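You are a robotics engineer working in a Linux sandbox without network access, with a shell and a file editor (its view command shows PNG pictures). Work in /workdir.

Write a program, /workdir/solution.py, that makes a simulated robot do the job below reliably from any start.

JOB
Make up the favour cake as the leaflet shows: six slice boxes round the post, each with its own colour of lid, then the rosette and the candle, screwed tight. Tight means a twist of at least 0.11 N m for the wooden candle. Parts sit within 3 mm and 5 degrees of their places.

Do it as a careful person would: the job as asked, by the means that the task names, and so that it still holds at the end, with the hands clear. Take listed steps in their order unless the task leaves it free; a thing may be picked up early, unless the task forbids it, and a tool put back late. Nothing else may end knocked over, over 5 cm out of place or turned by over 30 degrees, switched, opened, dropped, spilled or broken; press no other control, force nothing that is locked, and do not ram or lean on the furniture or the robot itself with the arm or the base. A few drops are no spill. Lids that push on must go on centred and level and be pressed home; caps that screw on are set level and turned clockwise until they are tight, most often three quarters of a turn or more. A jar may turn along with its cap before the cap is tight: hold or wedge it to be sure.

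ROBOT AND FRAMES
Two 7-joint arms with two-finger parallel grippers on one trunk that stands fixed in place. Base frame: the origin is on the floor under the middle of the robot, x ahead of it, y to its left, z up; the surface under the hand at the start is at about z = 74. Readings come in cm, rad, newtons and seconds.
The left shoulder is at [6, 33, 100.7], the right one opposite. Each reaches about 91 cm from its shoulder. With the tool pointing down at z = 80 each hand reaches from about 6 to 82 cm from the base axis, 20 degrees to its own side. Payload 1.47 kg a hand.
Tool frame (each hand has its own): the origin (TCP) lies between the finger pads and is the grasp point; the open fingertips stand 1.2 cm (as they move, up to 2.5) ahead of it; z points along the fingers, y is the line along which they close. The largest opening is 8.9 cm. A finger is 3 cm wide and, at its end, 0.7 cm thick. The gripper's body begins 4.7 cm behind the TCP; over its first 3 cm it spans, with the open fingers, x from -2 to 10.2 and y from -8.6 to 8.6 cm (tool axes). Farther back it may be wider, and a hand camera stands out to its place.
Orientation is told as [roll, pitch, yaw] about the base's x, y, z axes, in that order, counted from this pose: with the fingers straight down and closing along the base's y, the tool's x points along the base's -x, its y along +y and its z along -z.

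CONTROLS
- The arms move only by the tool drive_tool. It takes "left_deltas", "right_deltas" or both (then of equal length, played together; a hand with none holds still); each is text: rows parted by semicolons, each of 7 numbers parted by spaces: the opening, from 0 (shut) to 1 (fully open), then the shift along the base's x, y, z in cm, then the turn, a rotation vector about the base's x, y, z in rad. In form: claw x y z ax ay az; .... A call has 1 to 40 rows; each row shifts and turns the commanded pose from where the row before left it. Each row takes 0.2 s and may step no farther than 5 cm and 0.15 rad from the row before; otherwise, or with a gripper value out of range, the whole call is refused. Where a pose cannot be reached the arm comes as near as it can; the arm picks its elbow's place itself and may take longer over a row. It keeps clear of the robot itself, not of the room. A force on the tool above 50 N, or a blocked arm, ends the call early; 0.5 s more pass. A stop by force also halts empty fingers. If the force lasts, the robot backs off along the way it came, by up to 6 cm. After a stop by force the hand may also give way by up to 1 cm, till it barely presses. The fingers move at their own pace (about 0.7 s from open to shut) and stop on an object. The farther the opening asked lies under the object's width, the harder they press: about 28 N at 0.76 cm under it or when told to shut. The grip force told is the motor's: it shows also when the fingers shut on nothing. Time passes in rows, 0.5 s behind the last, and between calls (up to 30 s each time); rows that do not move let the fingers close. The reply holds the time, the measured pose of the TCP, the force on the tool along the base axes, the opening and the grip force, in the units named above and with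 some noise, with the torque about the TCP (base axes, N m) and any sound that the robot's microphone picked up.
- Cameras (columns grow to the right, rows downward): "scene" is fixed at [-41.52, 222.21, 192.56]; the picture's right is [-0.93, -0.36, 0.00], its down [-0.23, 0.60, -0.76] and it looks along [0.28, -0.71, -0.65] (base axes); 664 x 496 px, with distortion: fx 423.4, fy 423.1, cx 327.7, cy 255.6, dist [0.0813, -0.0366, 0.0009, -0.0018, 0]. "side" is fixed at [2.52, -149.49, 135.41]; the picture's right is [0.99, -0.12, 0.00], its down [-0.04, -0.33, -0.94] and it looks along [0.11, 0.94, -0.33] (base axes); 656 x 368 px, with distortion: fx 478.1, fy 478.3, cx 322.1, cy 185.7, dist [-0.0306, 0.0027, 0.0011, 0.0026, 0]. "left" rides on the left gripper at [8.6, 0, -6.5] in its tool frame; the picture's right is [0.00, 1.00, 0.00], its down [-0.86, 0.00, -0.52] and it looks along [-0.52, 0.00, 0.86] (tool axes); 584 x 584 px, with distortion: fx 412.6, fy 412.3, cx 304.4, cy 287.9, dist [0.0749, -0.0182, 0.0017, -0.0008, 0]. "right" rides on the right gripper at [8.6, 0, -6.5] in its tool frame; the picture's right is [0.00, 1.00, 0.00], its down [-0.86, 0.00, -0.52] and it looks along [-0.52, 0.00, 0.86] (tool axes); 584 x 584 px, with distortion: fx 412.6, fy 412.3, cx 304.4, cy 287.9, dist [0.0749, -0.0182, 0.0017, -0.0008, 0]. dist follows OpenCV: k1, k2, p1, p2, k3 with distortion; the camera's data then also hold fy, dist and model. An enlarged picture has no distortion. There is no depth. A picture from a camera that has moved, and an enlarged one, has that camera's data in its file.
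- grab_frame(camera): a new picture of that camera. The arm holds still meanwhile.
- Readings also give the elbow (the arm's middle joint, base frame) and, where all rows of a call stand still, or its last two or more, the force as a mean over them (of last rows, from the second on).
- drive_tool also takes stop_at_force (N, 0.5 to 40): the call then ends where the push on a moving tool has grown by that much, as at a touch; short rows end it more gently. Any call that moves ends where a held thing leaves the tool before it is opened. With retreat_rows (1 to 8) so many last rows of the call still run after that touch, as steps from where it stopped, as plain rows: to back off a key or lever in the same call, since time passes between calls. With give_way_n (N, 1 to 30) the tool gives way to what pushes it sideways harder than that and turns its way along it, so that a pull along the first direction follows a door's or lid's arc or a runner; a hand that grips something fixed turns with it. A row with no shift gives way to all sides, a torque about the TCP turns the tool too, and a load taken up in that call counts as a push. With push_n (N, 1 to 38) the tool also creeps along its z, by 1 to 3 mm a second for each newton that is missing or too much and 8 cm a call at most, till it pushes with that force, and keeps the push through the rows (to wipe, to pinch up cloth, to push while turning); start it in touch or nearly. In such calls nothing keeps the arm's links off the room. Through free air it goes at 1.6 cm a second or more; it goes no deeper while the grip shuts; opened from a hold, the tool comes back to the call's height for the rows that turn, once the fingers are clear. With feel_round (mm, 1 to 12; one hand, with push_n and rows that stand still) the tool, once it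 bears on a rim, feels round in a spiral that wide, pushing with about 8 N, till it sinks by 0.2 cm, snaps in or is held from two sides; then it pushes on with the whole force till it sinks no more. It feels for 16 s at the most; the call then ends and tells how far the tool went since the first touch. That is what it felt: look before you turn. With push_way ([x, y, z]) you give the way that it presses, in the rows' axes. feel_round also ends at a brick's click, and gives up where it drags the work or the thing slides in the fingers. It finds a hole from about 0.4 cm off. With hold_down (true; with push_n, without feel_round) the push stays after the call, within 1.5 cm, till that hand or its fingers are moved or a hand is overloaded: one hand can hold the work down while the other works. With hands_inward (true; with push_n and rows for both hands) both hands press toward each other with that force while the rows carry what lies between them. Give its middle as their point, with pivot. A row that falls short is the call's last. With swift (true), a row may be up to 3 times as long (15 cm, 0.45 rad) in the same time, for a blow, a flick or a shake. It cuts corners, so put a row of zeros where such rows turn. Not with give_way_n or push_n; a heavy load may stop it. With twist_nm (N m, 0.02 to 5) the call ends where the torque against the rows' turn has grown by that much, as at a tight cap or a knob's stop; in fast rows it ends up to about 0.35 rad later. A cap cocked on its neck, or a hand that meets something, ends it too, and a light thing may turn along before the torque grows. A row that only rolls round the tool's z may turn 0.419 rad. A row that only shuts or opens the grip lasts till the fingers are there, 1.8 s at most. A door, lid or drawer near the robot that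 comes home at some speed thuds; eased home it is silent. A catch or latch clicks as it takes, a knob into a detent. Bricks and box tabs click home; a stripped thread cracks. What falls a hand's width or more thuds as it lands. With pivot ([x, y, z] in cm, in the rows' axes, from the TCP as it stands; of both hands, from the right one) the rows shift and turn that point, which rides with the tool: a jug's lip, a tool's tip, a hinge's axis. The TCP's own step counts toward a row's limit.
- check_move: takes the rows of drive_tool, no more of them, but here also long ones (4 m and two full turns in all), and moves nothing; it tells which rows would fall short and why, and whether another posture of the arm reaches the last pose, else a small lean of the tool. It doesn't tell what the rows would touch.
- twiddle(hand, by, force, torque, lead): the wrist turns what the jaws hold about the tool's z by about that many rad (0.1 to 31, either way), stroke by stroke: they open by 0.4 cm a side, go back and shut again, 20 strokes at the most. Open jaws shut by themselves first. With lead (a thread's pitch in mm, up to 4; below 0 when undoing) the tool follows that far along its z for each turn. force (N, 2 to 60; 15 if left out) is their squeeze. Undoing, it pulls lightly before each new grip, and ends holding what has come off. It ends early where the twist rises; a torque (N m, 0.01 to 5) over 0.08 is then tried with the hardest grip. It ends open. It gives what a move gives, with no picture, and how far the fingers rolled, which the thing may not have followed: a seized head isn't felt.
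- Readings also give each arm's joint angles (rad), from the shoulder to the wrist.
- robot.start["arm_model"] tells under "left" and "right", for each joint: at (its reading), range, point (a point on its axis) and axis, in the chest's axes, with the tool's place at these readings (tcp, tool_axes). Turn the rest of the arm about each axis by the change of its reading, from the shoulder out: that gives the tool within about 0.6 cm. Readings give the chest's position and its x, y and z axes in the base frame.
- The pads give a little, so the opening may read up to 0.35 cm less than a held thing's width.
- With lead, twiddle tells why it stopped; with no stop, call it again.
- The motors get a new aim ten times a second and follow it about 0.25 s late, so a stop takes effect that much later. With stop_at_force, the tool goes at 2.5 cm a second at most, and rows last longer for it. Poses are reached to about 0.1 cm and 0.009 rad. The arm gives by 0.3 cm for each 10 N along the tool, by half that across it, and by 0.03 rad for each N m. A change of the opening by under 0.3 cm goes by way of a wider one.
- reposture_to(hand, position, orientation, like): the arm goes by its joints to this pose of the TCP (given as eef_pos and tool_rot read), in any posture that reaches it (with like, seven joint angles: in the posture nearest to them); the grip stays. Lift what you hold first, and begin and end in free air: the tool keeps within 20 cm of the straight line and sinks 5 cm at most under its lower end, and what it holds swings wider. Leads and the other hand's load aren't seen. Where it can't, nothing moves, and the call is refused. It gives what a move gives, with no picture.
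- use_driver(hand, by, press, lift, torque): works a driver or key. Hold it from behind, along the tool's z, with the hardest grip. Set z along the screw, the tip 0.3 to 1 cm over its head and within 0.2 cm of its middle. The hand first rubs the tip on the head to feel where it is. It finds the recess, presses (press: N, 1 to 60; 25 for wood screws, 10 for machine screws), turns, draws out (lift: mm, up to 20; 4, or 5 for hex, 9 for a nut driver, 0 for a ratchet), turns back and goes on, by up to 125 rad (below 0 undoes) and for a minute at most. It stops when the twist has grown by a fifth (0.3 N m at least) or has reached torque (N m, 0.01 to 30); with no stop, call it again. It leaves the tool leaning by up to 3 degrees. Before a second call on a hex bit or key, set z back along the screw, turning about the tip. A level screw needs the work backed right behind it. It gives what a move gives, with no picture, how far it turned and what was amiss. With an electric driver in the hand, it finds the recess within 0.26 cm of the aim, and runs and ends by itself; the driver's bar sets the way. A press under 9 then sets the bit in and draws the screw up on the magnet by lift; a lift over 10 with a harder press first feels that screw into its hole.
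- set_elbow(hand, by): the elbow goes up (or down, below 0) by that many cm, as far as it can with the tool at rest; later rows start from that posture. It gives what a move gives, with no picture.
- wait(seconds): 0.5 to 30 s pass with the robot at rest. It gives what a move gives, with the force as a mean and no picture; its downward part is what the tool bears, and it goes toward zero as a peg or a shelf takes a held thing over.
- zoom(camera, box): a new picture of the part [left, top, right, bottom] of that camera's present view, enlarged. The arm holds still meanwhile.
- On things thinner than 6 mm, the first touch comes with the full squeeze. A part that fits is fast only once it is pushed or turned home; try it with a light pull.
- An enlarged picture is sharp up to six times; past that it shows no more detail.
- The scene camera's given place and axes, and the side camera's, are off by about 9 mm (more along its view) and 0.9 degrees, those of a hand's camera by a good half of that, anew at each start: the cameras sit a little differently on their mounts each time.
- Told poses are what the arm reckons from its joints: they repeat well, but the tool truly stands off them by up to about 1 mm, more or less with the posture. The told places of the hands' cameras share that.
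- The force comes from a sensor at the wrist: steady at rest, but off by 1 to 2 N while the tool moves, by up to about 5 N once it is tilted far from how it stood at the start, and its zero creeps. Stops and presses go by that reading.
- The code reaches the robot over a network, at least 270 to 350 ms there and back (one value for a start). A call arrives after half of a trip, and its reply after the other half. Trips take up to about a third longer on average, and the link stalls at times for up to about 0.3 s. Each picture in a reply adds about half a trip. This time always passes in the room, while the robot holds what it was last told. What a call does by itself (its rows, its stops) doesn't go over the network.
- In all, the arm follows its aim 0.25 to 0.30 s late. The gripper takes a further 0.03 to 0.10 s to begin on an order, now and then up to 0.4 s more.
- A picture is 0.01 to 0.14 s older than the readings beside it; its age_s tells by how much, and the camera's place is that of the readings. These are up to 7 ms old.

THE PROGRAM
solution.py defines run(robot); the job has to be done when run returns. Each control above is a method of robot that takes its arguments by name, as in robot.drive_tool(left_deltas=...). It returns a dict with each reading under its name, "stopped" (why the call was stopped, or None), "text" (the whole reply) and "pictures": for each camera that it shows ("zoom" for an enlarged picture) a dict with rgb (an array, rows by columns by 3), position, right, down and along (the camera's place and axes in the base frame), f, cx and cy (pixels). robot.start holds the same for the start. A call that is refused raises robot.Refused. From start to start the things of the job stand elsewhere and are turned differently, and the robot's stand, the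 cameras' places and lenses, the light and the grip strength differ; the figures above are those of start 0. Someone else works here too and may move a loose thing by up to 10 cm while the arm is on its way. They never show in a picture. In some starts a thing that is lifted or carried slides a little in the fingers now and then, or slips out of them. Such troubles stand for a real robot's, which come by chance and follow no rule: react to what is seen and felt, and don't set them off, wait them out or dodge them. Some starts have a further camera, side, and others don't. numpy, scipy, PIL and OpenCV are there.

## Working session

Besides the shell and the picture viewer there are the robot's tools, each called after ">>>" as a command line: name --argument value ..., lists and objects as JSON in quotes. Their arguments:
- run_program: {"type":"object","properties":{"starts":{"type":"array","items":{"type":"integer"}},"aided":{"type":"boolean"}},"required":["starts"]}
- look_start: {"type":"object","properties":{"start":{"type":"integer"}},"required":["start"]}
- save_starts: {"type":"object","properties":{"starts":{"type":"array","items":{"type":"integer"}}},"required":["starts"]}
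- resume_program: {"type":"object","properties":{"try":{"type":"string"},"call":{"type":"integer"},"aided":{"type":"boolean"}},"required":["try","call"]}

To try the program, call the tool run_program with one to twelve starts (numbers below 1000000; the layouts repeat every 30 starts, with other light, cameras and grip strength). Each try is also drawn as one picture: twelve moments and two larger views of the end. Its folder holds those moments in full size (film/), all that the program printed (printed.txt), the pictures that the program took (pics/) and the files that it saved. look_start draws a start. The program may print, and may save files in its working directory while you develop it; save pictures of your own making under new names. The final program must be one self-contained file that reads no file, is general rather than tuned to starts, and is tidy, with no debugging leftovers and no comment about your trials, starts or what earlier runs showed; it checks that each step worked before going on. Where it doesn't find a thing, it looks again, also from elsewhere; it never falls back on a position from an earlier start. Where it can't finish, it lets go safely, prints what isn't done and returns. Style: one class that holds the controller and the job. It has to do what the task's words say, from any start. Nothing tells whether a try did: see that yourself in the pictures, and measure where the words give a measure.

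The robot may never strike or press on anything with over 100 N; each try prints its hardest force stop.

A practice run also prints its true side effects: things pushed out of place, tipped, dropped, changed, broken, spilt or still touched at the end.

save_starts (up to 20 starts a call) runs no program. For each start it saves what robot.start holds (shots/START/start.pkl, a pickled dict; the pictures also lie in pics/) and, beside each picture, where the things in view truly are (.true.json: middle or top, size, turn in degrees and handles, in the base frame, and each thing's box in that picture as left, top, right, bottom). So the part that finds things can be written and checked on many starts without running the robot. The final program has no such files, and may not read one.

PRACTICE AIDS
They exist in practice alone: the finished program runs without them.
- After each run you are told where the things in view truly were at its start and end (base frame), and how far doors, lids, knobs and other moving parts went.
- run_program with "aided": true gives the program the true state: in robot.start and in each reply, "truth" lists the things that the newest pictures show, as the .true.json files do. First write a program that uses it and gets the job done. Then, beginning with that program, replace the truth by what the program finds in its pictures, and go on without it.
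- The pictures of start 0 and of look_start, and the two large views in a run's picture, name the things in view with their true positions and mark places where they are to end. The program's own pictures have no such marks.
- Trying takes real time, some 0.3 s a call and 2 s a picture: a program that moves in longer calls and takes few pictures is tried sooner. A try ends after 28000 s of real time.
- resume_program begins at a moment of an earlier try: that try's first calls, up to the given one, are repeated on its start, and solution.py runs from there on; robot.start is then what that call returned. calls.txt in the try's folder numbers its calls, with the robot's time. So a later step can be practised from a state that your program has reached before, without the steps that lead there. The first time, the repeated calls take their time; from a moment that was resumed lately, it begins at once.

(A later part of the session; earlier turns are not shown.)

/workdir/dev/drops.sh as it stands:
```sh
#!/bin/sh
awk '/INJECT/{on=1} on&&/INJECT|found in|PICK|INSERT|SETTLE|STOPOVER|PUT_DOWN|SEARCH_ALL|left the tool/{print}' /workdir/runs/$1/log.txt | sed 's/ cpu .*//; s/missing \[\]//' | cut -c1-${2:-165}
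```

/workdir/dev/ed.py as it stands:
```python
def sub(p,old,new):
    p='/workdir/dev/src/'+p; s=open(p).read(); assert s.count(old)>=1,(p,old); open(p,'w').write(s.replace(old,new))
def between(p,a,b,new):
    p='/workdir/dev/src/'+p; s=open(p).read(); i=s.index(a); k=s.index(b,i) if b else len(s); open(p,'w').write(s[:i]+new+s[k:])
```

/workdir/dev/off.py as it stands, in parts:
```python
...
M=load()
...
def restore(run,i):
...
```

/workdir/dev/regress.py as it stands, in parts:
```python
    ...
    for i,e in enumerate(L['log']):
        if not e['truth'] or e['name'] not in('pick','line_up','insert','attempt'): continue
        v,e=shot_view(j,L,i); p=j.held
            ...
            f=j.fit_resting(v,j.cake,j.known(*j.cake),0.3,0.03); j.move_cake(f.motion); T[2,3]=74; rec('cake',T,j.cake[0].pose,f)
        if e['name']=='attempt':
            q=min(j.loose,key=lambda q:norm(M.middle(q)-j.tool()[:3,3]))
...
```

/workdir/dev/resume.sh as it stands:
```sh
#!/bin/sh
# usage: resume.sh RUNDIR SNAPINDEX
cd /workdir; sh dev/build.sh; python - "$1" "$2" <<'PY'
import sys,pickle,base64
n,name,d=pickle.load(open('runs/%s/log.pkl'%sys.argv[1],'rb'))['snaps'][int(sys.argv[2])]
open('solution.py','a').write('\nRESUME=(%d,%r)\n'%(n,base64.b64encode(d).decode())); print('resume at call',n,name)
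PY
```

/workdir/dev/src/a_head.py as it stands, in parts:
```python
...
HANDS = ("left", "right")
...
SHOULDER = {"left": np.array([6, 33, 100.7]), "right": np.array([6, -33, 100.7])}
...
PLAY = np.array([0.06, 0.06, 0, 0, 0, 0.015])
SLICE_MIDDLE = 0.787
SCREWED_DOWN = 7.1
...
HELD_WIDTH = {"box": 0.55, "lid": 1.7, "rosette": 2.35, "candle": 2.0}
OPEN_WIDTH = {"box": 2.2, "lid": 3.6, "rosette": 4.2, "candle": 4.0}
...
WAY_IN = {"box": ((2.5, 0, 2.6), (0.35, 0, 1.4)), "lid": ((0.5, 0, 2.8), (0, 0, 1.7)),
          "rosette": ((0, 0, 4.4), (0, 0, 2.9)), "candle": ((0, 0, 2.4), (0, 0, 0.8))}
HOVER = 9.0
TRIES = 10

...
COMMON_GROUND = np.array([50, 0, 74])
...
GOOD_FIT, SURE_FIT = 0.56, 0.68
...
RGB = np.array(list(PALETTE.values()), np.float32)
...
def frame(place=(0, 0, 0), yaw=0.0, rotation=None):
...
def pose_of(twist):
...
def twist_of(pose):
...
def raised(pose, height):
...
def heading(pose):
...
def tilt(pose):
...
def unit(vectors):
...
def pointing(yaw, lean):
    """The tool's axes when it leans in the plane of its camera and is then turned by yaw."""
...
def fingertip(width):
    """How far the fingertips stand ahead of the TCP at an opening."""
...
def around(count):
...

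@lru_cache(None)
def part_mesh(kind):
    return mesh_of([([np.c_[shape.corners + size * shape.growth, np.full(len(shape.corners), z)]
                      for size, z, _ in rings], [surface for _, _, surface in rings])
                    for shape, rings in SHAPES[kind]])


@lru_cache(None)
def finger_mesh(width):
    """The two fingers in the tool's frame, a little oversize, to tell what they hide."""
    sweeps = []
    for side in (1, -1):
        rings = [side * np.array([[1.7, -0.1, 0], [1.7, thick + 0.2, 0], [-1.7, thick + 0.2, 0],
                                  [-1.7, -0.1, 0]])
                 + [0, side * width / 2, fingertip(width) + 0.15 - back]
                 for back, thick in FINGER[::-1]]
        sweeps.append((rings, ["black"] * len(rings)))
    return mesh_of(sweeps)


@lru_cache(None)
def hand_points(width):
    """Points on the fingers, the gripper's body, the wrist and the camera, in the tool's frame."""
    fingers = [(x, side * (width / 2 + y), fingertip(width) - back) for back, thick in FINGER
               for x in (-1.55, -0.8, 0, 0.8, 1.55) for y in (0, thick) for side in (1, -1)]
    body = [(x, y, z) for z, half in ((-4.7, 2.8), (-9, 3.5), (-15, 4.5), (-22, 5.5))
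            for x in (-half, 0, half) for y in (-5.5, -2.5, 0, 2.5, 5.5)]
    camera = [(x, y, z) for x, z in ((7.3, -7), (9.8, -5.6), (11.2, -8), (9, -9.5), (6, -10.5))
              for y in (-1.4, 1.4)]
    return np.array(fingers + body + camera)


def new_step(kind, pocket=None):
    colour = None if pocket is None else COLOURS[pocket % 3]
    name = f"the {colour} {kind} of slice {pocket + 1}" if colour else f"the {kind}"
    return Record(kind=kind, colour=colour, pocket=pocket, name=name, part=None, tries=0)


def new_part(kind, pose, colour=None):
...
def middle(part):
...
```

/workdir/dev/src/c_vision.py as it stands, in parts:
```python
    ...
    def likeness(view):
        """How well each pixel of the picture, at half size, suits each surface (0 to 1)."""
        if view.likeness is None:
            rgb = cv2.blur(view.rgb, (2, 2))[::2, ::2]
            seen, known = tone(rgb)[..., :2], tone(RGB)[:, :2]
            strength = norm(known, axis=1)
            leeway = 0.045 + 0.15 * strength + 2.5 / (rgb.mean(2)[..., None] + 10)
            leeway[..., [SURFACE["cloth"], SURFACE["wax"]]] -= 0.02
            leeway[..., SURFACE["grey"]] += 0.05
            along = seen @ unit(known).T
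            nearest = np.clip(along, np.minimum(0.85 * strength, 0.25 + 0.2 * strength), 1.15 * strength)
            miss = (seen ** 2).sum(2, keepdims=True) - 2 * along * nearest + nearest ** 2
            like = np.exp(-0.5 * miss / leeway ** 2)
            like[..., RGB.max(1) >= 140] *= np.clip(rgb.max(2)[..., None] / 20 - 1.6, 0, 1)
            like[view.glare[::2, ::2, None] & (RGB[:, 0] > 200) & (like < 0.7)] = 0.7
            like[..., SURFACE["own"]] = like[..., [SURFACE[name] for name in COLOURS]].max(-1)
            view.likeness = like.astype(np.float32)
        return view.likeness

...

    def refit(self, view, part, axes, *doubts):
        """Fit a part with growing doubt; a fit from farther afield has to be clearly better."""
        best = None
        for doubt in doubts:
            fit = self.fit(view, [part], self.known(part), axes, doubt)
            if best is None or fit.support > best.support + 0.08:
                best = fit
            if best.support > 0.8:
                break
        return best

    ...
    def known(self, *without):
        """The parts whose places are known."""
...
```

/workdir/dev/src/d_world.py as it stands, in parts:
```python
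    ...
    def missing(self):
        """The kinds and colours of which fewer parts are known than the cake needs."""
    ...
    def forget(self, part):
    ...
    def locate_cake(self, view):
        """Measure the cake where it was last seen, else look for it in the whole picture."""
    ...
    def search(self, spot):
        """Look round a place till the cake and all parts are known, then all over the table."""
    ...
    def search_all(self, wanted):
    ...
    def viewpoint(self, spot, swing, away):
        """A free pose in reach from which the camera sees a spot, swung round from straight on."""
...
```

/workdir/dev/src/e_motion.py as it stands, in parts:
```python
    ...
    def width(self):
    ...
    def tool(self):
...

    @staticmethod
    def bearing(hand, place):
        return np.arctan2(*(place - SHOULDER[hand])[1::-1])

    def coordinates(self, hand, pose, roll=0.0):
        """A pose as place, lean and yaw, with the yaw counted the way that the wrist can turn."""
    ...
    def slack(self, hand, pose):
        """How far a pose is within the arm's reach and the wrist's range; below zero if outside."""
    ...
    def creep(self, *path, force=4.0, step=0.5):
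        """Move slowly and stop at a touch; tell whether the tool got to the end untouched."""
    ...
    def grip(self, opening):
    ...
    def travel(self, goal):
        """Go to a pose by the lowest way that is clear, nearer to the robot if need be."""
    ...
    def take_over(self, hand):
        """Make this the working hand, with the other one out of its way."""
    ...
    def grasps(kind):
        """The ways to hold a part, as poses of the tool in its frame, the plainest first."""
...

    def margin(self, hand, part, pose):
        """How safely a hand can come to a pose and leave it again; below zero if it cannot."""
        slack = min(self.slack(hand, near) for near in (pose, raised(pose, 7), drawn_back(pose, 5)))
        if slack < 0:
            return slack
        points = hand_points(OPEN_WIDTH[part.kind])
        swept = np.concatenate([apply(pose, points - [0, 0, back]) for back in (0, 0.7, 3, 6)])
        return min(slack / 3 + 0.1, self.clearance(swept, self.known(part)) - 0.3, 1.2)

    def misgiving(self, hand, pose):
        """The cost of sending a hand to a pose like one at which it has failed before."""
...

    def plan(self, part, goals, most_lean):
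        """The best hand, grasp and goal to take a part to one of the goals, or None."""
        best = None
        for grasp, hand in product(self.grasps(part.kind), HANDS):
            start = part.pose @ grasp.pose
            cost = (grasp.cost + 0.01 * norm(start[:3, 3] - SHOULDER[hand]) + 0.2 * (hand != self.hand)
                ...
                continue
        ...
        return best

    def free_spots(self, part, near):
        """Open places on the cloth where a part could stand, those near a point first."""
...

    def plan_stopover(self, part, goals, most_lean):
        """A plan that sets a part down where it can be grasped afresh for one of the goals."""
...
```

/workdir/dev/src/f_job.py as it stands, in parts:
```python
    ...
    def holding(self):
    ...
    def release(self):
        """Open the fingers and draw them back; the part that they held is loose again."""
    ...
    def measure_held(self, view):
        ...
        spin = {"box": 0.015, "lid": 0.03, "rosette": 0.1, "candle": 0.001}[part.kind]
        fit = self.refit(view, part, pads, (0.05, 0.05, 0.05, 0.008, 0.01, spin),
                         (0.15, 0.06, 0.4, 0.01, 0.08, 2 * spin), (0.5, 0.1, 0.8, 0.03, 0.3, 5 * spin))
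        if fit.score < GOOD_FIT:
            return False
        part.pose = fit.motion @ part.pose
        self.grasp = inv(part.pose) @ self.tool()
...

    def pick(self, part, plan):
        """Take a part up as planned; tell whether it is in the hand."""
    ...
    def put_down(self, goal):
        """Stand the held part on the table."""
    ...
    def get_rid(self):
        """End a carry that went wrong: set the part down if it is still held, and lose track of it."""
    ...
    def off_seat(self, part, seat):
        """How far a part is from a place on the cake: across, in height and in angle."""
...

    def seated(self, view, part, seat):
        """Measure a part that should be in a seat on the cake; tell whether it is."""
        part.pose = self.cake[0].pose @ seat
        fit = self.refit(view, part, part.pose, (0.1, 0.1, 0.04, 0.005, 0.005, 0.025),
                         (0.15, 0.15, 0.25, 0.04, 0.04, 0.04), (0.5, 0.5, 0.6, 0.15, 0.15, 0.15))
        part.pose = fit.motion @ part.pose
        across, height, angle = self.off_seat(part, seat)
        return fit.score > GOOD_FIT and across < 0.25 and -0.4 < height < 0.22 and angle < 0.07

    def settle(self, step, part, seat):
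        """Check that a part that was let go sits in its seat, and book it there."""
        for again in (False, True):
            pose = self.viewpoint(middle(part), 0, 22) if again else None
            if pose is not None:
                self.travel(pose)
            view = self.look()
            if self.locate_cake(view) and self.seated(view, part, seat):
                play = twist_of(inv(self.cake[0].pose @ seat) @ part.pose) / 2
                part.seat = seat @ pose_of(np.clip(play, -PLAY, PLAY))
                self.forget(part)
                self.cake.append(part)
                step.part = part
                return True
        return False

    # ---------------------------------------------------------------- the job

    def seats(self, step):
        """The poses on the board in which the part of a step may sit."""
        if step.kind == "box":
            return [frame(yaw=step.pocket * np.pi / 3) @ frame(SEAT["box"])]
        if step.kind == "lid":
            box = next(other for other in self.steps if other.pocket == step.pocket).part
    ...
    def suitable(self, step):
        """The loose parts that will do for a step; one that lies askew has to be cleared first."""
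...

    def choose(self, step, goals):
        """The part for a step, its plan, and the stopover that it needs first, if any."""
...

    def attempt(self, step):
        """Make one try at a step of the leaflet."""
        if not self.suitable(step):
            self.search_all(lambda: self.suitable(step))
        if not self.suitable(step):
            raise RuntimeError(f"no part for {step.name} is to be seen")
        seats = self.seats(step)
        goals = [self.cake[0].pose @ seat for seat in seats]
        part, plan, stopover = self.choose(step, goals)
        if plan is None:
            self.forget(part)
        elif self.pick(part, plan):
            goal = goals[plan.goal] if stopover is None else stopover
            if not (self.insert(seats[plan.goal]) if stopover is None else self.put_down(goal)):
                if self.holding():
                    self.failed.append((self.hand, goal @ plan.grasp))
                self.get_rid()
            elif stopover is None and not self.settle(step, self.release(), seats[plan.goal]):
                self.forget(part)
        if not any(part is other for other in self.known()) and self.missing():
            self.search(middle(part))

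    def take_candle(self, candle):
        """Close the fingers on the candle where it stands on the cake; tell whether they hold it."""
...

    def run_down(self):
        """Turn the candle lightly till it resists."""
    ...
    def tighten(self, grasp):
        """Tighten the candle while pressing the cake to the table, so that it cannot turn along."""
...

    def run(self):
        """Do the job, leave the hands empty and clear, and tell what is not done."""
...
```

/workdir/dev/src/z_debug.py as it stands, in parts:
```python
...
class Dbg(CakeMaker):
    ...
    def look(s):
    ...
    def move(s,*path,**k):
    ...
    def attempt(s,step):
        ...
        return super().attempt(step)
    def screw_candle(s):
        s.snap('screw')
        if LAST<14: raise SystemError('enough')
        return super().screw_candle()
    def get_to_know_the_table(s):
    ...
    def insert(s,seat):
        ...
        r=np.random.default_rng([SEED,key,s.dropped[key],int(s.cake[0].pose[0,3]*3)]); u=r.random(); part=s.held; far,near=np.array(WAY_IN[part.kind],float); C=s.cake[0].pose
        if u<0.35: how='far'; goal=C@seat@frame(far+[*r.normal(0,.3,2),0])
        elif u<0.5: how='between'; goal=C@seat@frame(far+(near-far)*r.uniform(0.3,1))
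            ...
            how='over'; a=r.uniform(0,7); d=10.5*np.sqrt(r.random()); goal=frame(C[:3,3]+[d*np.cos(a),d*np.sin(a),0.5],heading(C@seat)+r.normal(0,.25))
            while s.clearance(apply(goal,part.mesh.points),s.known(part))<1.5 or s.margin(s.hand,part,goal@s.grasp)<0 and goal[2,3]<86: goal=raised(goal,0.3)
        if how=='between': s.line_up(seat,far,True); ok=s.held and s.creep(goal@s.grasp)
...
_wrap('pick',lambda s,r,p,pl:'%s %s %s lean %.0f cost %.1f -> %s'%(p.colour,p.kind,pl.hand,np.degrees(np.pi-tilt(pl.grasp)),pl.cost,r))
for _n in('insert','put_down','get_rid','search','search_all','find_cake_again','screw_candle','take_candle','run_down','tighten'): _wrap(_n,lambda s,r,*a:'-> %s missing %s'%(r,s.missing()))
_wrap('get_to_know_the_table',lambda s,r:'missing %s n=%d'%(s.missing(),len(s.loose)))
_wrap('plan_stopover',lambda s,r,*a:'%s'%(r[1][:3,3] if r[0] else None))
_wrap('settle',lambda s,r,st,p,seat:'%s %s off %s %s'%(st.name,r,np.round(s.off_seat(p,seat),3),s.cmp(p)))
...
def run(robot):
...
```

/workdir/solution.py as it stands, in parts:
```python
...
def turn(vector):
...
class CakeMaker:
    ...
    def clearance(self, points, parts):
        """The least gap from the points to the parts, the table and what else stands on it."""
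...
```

View /tmp/a.png

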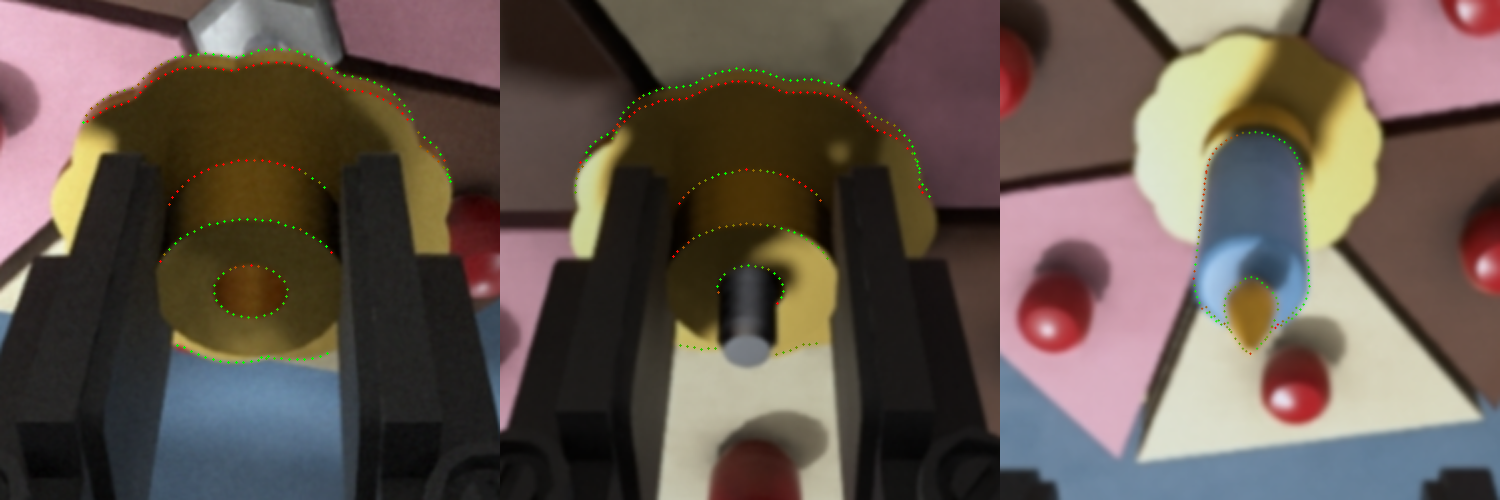

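```bash
cd /workdir && python dev/regress.py 017_start8 017_start15 021_start8 > /tmp/before.txt; python - <<'E'
import sys; sys.path.insert(0,'dev')
from ed import *
between('c_vision.py','            along = seen @ unit(known).T','            like[view.glare','''            along, vivid = seen @ unit(known).T, strength > 0.6
            nearest = np.clip(along, np.minimum(0.85 * strength, 0.25 + 0.2 * strength),
                              np.where(vivid, 1.6, 1.15) * strength)
            miss = (seen ** 2).sum(2, keepdims=True) - 2 * along * nearest + nearest ** 2
            like = np.exp(-0.5 * miss / leeway ** 2)
            pale = (RGB.max(1) >= 140) & ~vivid
            like[..., pale] *= np.clip(rgb.max(2)[..., None] / 20 - 1.6, 0, 1)
''')
between('f_job.py','    def seated(','    def settle(','''    def seated(self, view, part, seat):
        """Measure a part that should be in a seat on the cake; tell whether it is."""
        doubts = ((0.1, 0.1, 0.04, 0.005, 0.005, 0.025), (0.15, 0.15, 0.25, 0.04, 0.04, 0.04),
                  (0.5, 0.5, 0.6, 0.15, 0.15, 0.15)) if part.colour else (
            (0.05, 0.05, 0.04, 0.005, 0.005, 0.1), (0.04, 0.04, 0.4, 0.015, 0.015, 0.1))
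        seen = new_part(part.kind, self.cake[0].pose @ seat, part.colour)
        fit = self.refit(view, seen, self.known(part), seen.pose, doubts)
        seen.pose = fit.motion @ seen.pose
        across, height, angle = self.off_seat(seen, seat)
        fits = fit.score > GOOD_FIT and across < 0.25 and -0.4 < height < 0.22 and angle < 0.07
        return seen.pose if fits else None

''')
sub('f_job.py','tell whether it is."""\n        doubts','give its pose if it is."""\n        doubts')
between('f_job.py','    def settle(','    # ---------------------------------------------------------------- the job','''    def settle(self, step, part, seat):
        """Check that a part that was let go sits in its seat, and book it there."""
        for view in self.views_of(part):
            pose = self.seated(view, part, seat)
            if pose is not None:
                play = twist_of(inv(self.cake[0].pose @ seat) @ pose) / 2
                part.seat = seat @ pose_of(np.clip(play, -PLAY, PLAY))
                part.pose, step.part = self.cake[0].pose @ part.seat, part
                self.forget(part)
                self.cake.append(part)
                return True
        return False

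    def views_of(self, part):
        """Yield pictures of a part on the cake: from where the hand is, then from round about."""
        for swing in (None, 0, 1.2, -1.2):
            pose = None if swing is None else self.viewpoint(middle(part), swing, 23)
            if swing is None or pose is not None and self.travel(pose):
                view = self.look()
                if self.locate_cake(view):
                    yield view

''')
sub('c_vision.py','def refit(self, view, part, axes, *doubts):','def refit(self, view, part, others, axes, doubts):')
sub('c_vision.py','fit = self.fit(view, [part], self.known(part), axes, doubt)','fit = self.fit(view, [part], others, axes, doubt)')
between('f_job.py','        fit = self.refit(view, part, pads','        if fit.score < GOOD_FIT:\n            return False\n        part.pose = fit','''        fit = self.refit(view, part, self.known(part), pads, (
            (0.05, 0.05, 0.05, 0.008, 0.01, spin), (0.15, 0.06, 0.4, 0.01, 0.08, 2 * spin),
            (0.5, 0.1, 0.8, 0.03, 0.3, 5 * spin)))
''')
between('f_job.py','    def take_candle(','    def run_down(','''    def take_candle(self, step):
        """Close the fingers on the candle where it stands on the cake; tell whether they hold it."""
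        candle, above = step.part, self.grasps("candle")[0].pose
        ways = [(hand, candle.pose @ frame(yaw=yaw) @ above) for hand in HANDS for yaw in around(12)]
        hand, pose = max(ways, key=lambda way: (way[0] == self.hand) + min(
            5, *(self.slack(way[0], way[1] @ frame((0, 0, -back), yaw))
                 for back, yaw in ((HOVER, 0), (0, -1.2), (0, 1.2)))))
        self.take_over(hand)
        self.opening[hand], grasp = OPEN_WIDTH["candle"], inv(candle.pose) @ pose
        if not (self.travel(raised(pose, HOVER)) and self.locate_cake(self.look())):
            self.search(middle(candle))
            return False
        pose, planned = candle.pose @ grasp, pose
        if norm(pose - planned) < 1 and self.move(raised(pose, 6.5), step=2.0) and self.creep(pose):
            self.grip(0)
            if self.width() < 0.3:
                step.part = None
                self.cake.pop()
            return abs(self.width() - HELD_WIDTH["candle"]) < 0.3
        return False

''')
between('f_job.py','    def screw_candle(','    def run(self):','''    def screw_candle(self, step):
        """Make one try at screwing the candle tight, and see that it has gone all the way down."""
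        candle, down = step.part, frame((0, 0, SCREWED_DOWN))
        start, tight = candle.seat[2, 3], self.take_candle(step)
        if tight:
            grasp = self.tool()
            tight = self.run_down() and self.tighten(grasp)
            candle.seat[2, 3] = max(SCREWED_DOWN, start + self.tool()[2, 3] - grasp[2, 3])
        self.grip(OPEN_WIDTH["candle"])
        self.move(raised(self.tool(), max(0, self.table + 21 - self.tool()[2, 3])), step=2.0)
        self.tight = tight and any(self.seated(view, candle, down) is not None
                                   for view in self.views_of(candle))

    def inspect(self):
        """Look the finished cake over; a step whose part is amiss no longer counts as done."""
        amiss = [step for step in self.steps if step.kind in ("lid", "rosette")]
        for view in self.views_of(self.cake[0]):
            amiss = [step for step in amiss if self.seated(view, step.part, step.part.seat) is None]
            if not amiss:
                return
        for step in amiss:
            step.part = None

    def make_cake(self):
        self.get_to_know_the_table()
        while not self.tight:
            step = next((step for step in self.steps if step.part is None), self.steps[-1])
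            if step.tries == TRIES:
                raise RuntimeError(f"{step.name} would not go on")
            step.tries += 1
            if step.part is None:
                self.attempt(step)
            else:
                self.screw_candle(step)
        self.inspect()

''')
sub('a_head.py','TRIES = 10','TRIES = 12')
sub('z_debug.py','def screw_candle(s):','def screw_candle(s,step):'); sub('z_debug.py','super().screw_candle()','super().screw_candle(step)')
sub('z_debug.py',"'screw_candle','take_candle'","'screw_candle','inspect','take_candle'")
E
sed -i "s/not in('pick','line_up','insert','attempt')/not in('pick','line_up','insert','attempt','settle','views_of')/; s/if e\['name'\]=='attempt':/if e['name'] in('attempt','settle'):/" dev/regress.py
python dev/regress.py 017_start8 017_start15 021_start8 > /tmp/after.txt; cat /tmp/before.txt; echo; cat /tmp/after.txt
```

```text
cake            n=114 xy [0.12 0.16 0.2 ] z [0. 0. 0.] ang [0.13 0.81 1.28] score [0.59 0.63 0.76] worst ('017_start15', 86)
held box        n= 55 xy [0.08 0.14 0.23] z [0.05 0.09 0.12] ang [0.64 1.05 1.48] score [0.68 0.76 0.82] worst ('017_start8', 36)
held candle     n= 19 xy [0.1  0.17 0.21] z [0.09 0.15 0.19] ang [0.42 1.21 1.29] score [0.63 0.67 0.74] worst ('017_start15', 116)
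held lid        n= 55 xy [0.1  0.17 0.27] z [0.03 0.09 0.12] ang [0.5  1.61 3.9 ] score [0.7  0.74 0.78] worst ('017_start15', 68)
held rosette    n= 25 xy [0.1  0.14 0.15] z [0.03 0.09 0.14] ang [0.41 1.09 3.98] score [0.55 0.64 0.76] worst ('021_start8', 21)
loose box       n= 12 xy [0.1  0.14 0.15] z [0.04 0.05 0.05] ang [0.38 0.58 0.6 ] score [0.79 0.8  0.87] worst ('017_start15', 44)
loose candle    n=  8 xy [0.1  0.16 0.17] z [0.01 0.16 0.19] ang [0.07 0.49 1.03] score [0.72 0.73 0.76] worst ('021_start8', 43)
loose lid       n= 12 xy [0.08 0.14 0.14] z [0.01 0.02 0.02] ang [0.21 0.36 0.47] score [0.83 0.84 0.88] worst ('017_start15', 84)
loose rosette   n=  7 xy [0.07 0.15 0.17] z [0.01 0.02 0.02] ang [0.02 0.31 0.37] score [0.83 0.85 0.88] worst ('021_start8', 10)

cake            n=144 xy [0.12 0.16 0.2 ] z [0. 0. 0.] ang [0.14 0.77 1.31] score [0.59 0.66 0.77] worst ('017_start15', 69)
held box        n= 55 xy [0.08 0.14 0.17] z [0.05 0.09 0.11] ang [0.61 1.01 1.67] score [0.68 0.75 0.82] worst ('017_start15', 29)
held candle     n= 19 xy [0.11 0.19 0.22] z [0.08 0.17 0.22] ang [0.5  1.11 1.95] score [0.71 0.72 0.76] worst ('021_start8', 33)
held lid        n= 55 xy [0.1  0.15 0.21] z [0.04 0.1  0.14] ang [0.42 1.2  3.84] score [0.73 0.79 0.83] worst ('017_start15', 87)
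held rosette    n= 25 xy [0.1  0.15 0.18] z [0.03 0.05 0.09] ang [0.32 0.64 0.84] score [0.79 0.8  0.84] worst ('021_start8', 27)
loose box       n= 12 xy [0.1  0.14 0.15] z [0.04 0.05 0.05] ang [0.38 0.58 0.6 ] score [0.79 0.8  0.87] worst ('017_start15', 44)
loose candle    n=  8 xy [0.11 0.16 0.17] z [0.01 0.18 0.22] ang [0.07 0.44 0.97] score [0.72 0.73 0.76] worst ('021_start8', 43)
loose lid       n= 12 xy [0.08 0.14 0.14] z [0.01 0.02 0.02] ang [0.21 0.36 0.47] score [0.83 0.84 0.88] worst ('017_start15', 84)
loose rosette   n=  7 xy [0.07 0.15 0.17] z [0.01 0.02 0.02] ang [0.02 0.31 0.37] score [0.83 0.86 0.89] worst ('021_start8', 10)
settle box      n= 12 xy [0.1  0.15 0.18] z [0.06 0.11 0.14] ang [0.56 1.35 2.04] score [0.75 0.77 0.82] worst ('017_start8', 31)
settle candle   n=  3 xy [0.08 0.09 0.1 ] z [0.05 0.05 0.06] ang [0.12 0.24 0.27] score [0.66 0.67 0.69] worst ('017_start15', 117)
settle lid      n= 12 xy [0.12 0.14 0.15] z [0.05 0.07 0.13] ang [0.67 0.98 1.11] score [0.84 0.86 0.89] worst ('017_start15', 89)
settle rosette  n=  3 xy [0.11 0.16 0.17] z [0.02 0.03 0.03] ang [0.23 0.26 0.26] score [0.86 0.87 0.88] worst ('017_start8', 101)
```

```bash
cd /workdir && python - <<'E'
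import sys; sys.path.insert(0,'dev')
from ed import *
sub('z_debug.py',"""        if u<0.35:""","""        if TOPPLE: u=1
        if u<0.35:""")
sub('z_debug.py',"""            while s.clearance(""","""            if TOPPLE: goal=frame(C[:3,3]+[TOPPLE*d*np.cos(a),TOPPLE*d*np.sin(a),0.5],rotation=turn([*0.42*unit(r.normal(0,1,2)),0])@goal[:3,:3])
            while s.clearance(""")
sub('z_debug.py','LAST=99','LAST=99; TOPPLE=0')
E
sh dev/resume.sh 017_start8 14; echo "DROPS={'candle':4}; SEED=1; TOPPLE=1.8" >> solution.py
```

```text
1586 solution.py
resume at call 305 candle
```

>>> resume_program --try "017_start8" --call 305 --aided true

```text
start 8: the program ran to its end; ended at 1090 s after 58 calls; force stops 0; side effects: none; picture: runs/022_start8/film.png
truly, at the start (base frame, cm): cake board middle [54.9, -5.7, 78.0], turned -92.0 degrees; pink slice box middle [67.8, -34.0, 76.2], turned -80.0 degrees; pink slice lid middle [37.0, 10.4, 75.6], turned -159.0 degrees; cream slice box middle [55.1, -52.0, 76.2], turned -29.0 degrees; cream slice lid middle [50.2, 23.7, 75.6], turned -178.0 degrees; brown slice box middle [63.9, 37.5, 76.2], turned -59.0 degrees; brown slice lid middle [75.7, 24.1, 75.6], turned -91.0 degrees; pink slice box middle [51.7, -25.5, 76.2], turned 180.0 degrees; pink slice lid middle [69.1, -50.4, 75.6], turned 21.0 degrees; cream slice box middle [68.7, -21.9, 76.2], turned -74.0 degrees; cream slice lid middle [54.3, -38.5, 75.6], turned 132.0 degrees; brown slice box middle [41.6, 43.2, 76.2], turned 101.0 degrees; brown slice lid middle [61.9, 12.5, 75.6], turned 148.0 degrees; gold rosette middle [73.2, 4.2, 74.7], turned -93.0 degrees; wooden candle middle [77.9, -31.9, 77.3], turned -29.0 degrees
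truly, at the end (base frame, cm): cake board middle [54.9, -5.7, 78.0], turned -92.0 degrees; pink slice box middle [55.1, -1.0, 77.0], turned 88.0 degrees; pink slice lid middle [54.8, -10.6, 79.8], turned -92.0 degrees; cream slice box middle [50.9, -3.2, 77.0], turned 148.0 degrees; cream slice lid middle [58.9, -8.3, 79.8], turned -32.0 degrees; brown slice box middle [50.7, -8.0, 77.0], turned -152.0 degrees; brown slice lid middle [50.8, -8.1, 79.8], turned -152.0 degrees; pink slice box middle [54.8, -10.5, 77.0], turned -92.0 degrees; pink slice lid middle [55.2, -0.9, 79.8], turned 88.0 degrees; cream slice lid middle [50.9, -3.3, 79.8], turned 147.0 degrees; brown slice box middle [59.1, -3.6, 77.0], turned 28.0 degrees; brown slice lid middle [59.2, -3.6, 79.8], turned 28.0 degrees; gold rosette middle [54.9, -5.8, 80.4], turned -88.0 degrees; wooden candle middle [68.5, -15.6, 75.0], turned -70.0 degrees
Stopped: the candle would not go on
Not done: the candle is not in place; the candle is not screwed tight.
1089.7 END cpu 1385 [0, 0, 0, 0, 0, 0, 0, 0, 0, 0, 0, 0, 0, 12] [1, 1, 1, 1, 1, 1, 1, 1, 1, 1, 1, 1, 1, 0] False
```

```bash
cd /workdir && sh dev/drops.sh 022_start8
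```

```text
 610.4 c314 INJECT over the candle [ 8.4 16.6  1.1]
 614.5 c317 INSERT -> False 
 631.4 c323 found in #3 candle None [ 71.7 -14.5  75. ] tilt 90 sup 0.78 suits 0.96 seen 1.00 [woode err [ 0.08 -0.05 -0.  ] yaw 0.0 tilt 90.0/90]
 631.4 c323 PLAN_STOPOVER None
 681.9 c329 found in #6 candle None [ 71.7 -14.6  75. ] tilt 90 sup 0.69 suits 0.93 seen 1.00 [woode err [ 0.08 -0.08 -0.  ] yaw -0.0 tilt 90.0/90]
 681.9 c329 PLAN_STOPOVER None
 714.0 c331 found in #7 candle None [ 71.7 -14.5  75. ] tilt 90 sup 0.73 suits 0.93 seen 1.00 [woode err [ 0.05 -0.07 -0.  ] yaw 0.0 tilt 90.0/90]
 714.0 c331 PLAN_STOPOVER None
 765.7 c337 found in #10 candle None [ 71.7 -14.6  75. ] tilt 90 sup 0.70 suits 0.93 seen 1.00 [woode err [ 0.07 -0.09  0.  ] yaw 0.0 tilt 90.0/90]
 765.7 c337 PLAN_STOPOVER None
 797.8 c339 found in #11 candle None [ 71.7 -14.6  75. ] tilt 90 sup 0.73 suits 0.95 seen 1.00 [woode err [ 0.05 -0.09 -0.  ] yaw -0.0 tilt 90.0/90]
 797.8 c339 PLAN_STOPOVER None
 837.3 c343 found in #13 candle None [ 71.7 -14.5  75. ] tilt 90 sup 0.79 suits 0.93 seen 1.00 [woode err [ 0.09 -0.08 -0.  ] yaw 0.0 tilt 90.0/90]
 837.3 c343 PLAN_STOPOVER None
 892.7 c350 found in #16 candle None [ 71.7 -14.6  75. ] tilt 90 sup 0.69 suits 0.95 seen 1.00 [woode err [ 0.05 -0.09  0.  ] yaw 0.0 tilt 90.0/90]
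 892.7 c350 PLAN_STOPOVER None
 924.8 c352 found in #17 candle None [ 71.7 -14.5  75. ] tilt 90 sup 0.73 suits 0.95 seen 1.00 [woode err [ 0.07 -0.04 -0.  ] yaw 0.0 tilt 90.0/90]
 924.8 c352 PLAN_STOPOVER None
 956.5 c354 found in #18 candle None [ 71.7 -14.6  75. ] tilt 90 sup 0.74 suits 0.93 seen 1.00 [woode err [ 0.1  -0.08 -0.  ] yaw 0.0 tilt 90.0/90]
 956.5 c354 PLAN_STOPOVER None
 988.2 c356 found in #19 candle None [ 71.7 -14.6  75. ] tilt 90 sup 0.73 suits 0.93 seen 1.00 [woode err [ 0.08 -0.1  -0.  ] yaw -0.0 tilt 90.0/90]
 988.2 c356 PLAN_STOPOVER None
1019.9 c358 found in #20 candle None [ 71.7 -14.6  75. ] tilt 90 sup 0.74 suits 0.93 seen 1.00 [woode err [ 0.06 -0.08 -0.  ] yaw -0.0 tilt 90.0/90]
1019.9 c358 PLAN_STOPOVER None
1051.6 c360 found in #21 candle None [ 71.7 -14.6  75. ] tilt 90 sup 0.75 suits 0.92 seen 1.00 [woode err [ 0.09 -0.08 -0.  ] yaw 0.0 tilt 90.0/90]
1051.6 c360 PLAN_STOPOVER None
1083.3 c362 found in #22 candle None [ 71.7 -14.5  75. ] tilt 90 sup 0.73 suits 0.93 seen 1.00 [woode err [ 0.08 -0.07 -0.  ] yaw 0.0 tilt 90.0/90]
```

```bash
cd /workdir && python - <<'E'
import sys; sys.path.insert(0,'dev')
from ed import *
between('e_motion.py','    @staticmethod\n    @lru_cache(None)\n    def grasps','    def margin(','')
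sub('a_head.py','''def new_step(''','''@lru_cache(None)
def grasps(kind):
    """The ways to hold a part, as poses of the tool in its frame, the plainest first.

    A box is held by a wall, a lid by its knob and the rosette by its hub. The candle may be held
    across as well, as it has to be when it lies.
    """
    found, leans = [], [10, 20, 30, 40, 48] + [60, 75, 90] * (kind == "candle")
    for lean in np.radians([0, *leans, *-np.array(leans)]):
        slant, ramp = abs(np.sin(lean)), np.clip(2.8 * lean, -1, 1)
        if kind == "box":
            aside, deeper = -1.2 * np.sin(lean), 0
            sites = [((SLICE_MIDDLE + 2.345 * np.cos(wall), 2.345 * np.sin(wall), 2 + 0.9 * slant),
                      wall + side * np.pi / 2, 0.5 * bool(wall))
                     for wall in around(3) for side in (1, -1)]
        elif kind == "candle":
            aside, deeper = 0.75 * ramp, 0.6 * slant ** 2
            sites = [((0, 0, 1.8 + 1.55 * slant), yaw, 0) for yaw in around(24)]
        else:
            aside, deeper, (x, z) = -0.9 * ramp, 0, (1, 1.75) if kind == "lid" else (0, 0.5)
            sites = [((x, 0, z + (1.55 - abs(aside)) * slant), yaw, 0) for yaw in around(24)]
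        for place, yaw, cost in sites:
            rotation = pointing(yaw, lean)
            tip = rotation @ [aside, 0, fingertip(HELD_WIDTH[kind]) - deeper]
            found.append(Record(pose=frame(place - tip, rotation=rotation), lean=abs(lean),
                                cost=cost + 10 * abs(lean)))
    return sorted(found, key=lambda grasp: grasp.cost)


def new_step(''')
between('e_motion.py','    def plan(self','    def free_spots(','''    def holds(self, part, most_lean=np.pi):
        """The hands and grasps with which a part can be taken where it lies, the best first."""
        found = []
        for grasp, hand in product(grasps(part.kind), HANDS):
            start = part.pose @ grasp.pose
            margin = self.margin(hand, part, start) if grasp.lean <= most_lean else -1
            if margin >= 0:
                cost = (grasp.cost + 0.01 * norm(start[:3, 3] - SHOULDER[hand]) + 1.2 - margin
                        + 0.2 * (hand != self.hand) + self.misgiving(hand, start))
                found.append(Record(hand=hand, grasp=grasp.pose, start=start, cost=cost))
        return sorted(found, key=lambda hold: hold.cost)

    def plan(self, part, holds, goals):
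        """The best of these holds, and the goal, to take a part to one of the goals; or None."""
        best = Record(cost=np.inf)
        for hold, goal in product(holds, goals):
            if hold.cost > best.cost:
                break
            hand, end = hold.hand, goal @ hold.grasp
            way = self.coordinates(hand, end) - self.coordinates(hand, hold.start)
            cost = hold.cost + 0.15 * abs(way[5]) + 0.03 * norm(way[:3]) + self.misgiving(hand, end)
            if cost < best.cost:
                way_in = goal @ frame(WAY_IN[part.kind][0]) @ hold.grasp
                margin = min(self.margin(hand, part, end), self.slack(hand, way_in))
                if margin >= 0 and cost + 1.2 - margin < best.cost:
                    best = Record(part=part, hand=hand, grasp=hold.grasp, goal=goal, stopover=False,
                                  cost=cost + 1.2 - margin)
        return best if best.cost < np.inf else None

''')
between('e_motion.py','    def plan_stopover(',None,'''    def plan_stopover(self, part, goals):
        """A plan that stands a part where it can be grasped afresh for one of the goals."""
        start, holds = part.pose, self.holds(part, 0.9)
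        spots = self.free_spots(part, start[:3, 3])[:6] + self.free_spots(part, COMMON_GROUND)[:30]
        for spot, yaw in product(spots, (0, 0.8, -0.8, 1.9, -1.9)):
            plan = self.plan(part, holds, [frame(spot, heading(start) + yaw)])
            if plan:
                part.pose, plan.stopover = plan.goal, True
                onward = self.plan(part, self.holds(part, 0.2), goals)
                part.pose = start
                if onward:
                    return plan
        return None

    def choose(self, parts, goals):
        """The best plan for one of the parts: straight there, else by a stopover, else leaning far."""
        for planner in (lambda part: self.plan(part, self.holds(part, 0.36), goals),
                        lambda part: self.plan_stopover(part, goals),
                        lambda part: self.plan(part, self.holds(part), goals)):
            plans = [plan for plan in map(planner, parts) if plan]
            if plans:
                return min(plans, key=lambda plan: plan.cost)
        return None

''')
between('f_job.py','    def choose(','    def take_candle(','''    def attempt(self, step):
        """Make one try at a step of the leaflet."""
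        if not self.suitable(step):
            self.search_all(lambda: self.suitable(step))
        if not self.suitable(step):
            raise RuntimeError(f"no part for {step.name} is to be seen")
        board = self.cake[0].pose
        plan = self.choose(self.suitable(step), [board @ seat for seat in self.seats(step)])
        part = plan.part if plan else self.suitable(step)[0]
        if plan is None:
            self.forget(part)
        elif self.pick(part, plan):
            seat = inv(board) @ plan.goal
            if not (self.put_down(plan.goal) if plan.stopover else self.insert(seat)):
                if self.holding():
                    self.failed.append((self.hand, plan.goal @ plan.grasp))
                self.get_rid()
            elif not plan.stopover and not self.settle(step, self.release(), seat):
                self.forget(part)
        if not any(part is other for other in self.known()) and self.missing():
            self.search(middle(part))

''')
sub('f_job.py','self.grasps("candle")','grasps("candle")')
sub('z_debug.py',"'%s'%(r[1][:3,3] if r[0] else None)","'%s'%(r.goal[:3,3] if r else None)")
E
sh dev/resume.sh 022_start8 1; python - <<'E'
import sys; sys.path.insert(0,'/workdir/dev')
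from off import *
j,L=restore('022_start8',1); e=L['log'][3]; j.robot.shot=e
st=j.steps[-1]; t=time.time(); p=j.choose(j.suitable(st),[j.cake[0].pose@s for s in j.seats(st)]); print(time.time()-t)
print(p.hand,p.stopover,p.cost,np.degrees(np.pi-M.tilt(p.grasp))); print((p.part.pose@p.grasp).round(2)); print((p.goal@p.grasp).round(2))
E
```

```text
1601 solution.py
resume at call 323 the candle
1.0304436683654785
right True 11.165416438136042 48.000000000000014
[[  0.7    0.35   0.63  68.07]
 [  0.26  -0.94   0.23 -15.84]
 [  0.67  -0.    -0.74  77.11]
 [  0.     0.     0.     1.  ]]
[[  0.21  -0.95  -0.23  65.66]
 [ -0.64  -0.31   0.71 -23.01]
 [ -0.74   0.    -0.67  77.84]
 [  0.     0.     0.     1.  ]]
```

```bash
cd /workdir && ls && ls dev dev/src && wc -l dev/src/* && tail -5 solution.py | cut -c1-300
```

```text
__pycache__
dev
explore_base.py
geomfit.py
pics
runs
sheet.py
shots
solution.py
start0
tools_layout.py
view
dev:
aided1.py
brief.sh
build.sh
candle_exp.py
colstat.py
drops.sh
ed.py
off.py
refine.py
regress.py
resume.sh
showfit.py
src
src_v17
t_stray.py
tally.py

dev/src:
a_head.py
b_init.py
c_vision.py
d_world.py
e_motion.py
f_job.py
z_debug.py
  333 dev/src/a_head.py
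   23 dev/src/b_init.py
  401 dev/src/c_vision.py
  185 dev/src/d_world.py
  221 dev/src/e_motion.py
  330 dev/src/f_job.py
  108 dev/src/z_debug.py
 1601 total
    except Exception: traceback.print_exc(file=__import__('sys').stdout)
    finally:
        pickle.dump(dict(log=j.log,snaps=j.snaps,heights=j.heights,free=j.free),open('log.pkl','wb')); print(j.state['time_s'],'END cpu %.0f'%(time.process_time()-j.cpu),[st.tries for st in j.steps],[int(st.part is not None) for st in j.steps],j.tight)

RESUME=(323,'eJztnXl4U1Xex9M2pWwKAm9BR502gsCICBTqDM7jDcIMS8YqywO4QEjTtEm3pEkqRQSKj62AF2XgKriMsjig884oiwsqeCu4MAgMvizvSKUWVBRbC6+Msqm8N01uQtPeJmmSc3Ka7+ePfui9p+f+8ss936SXpClXP/m0WtXIPGEA38FuKM6xFgl8r+LSItucwe5vB+ttFmNBoUngu+v1eaZik93gtNr1RumLsEIwJ/K99Ppsi7P5Lr6n3zTGvMzhAp989+ixklcIFcIkwXXYK5r8tHcAn+x
```

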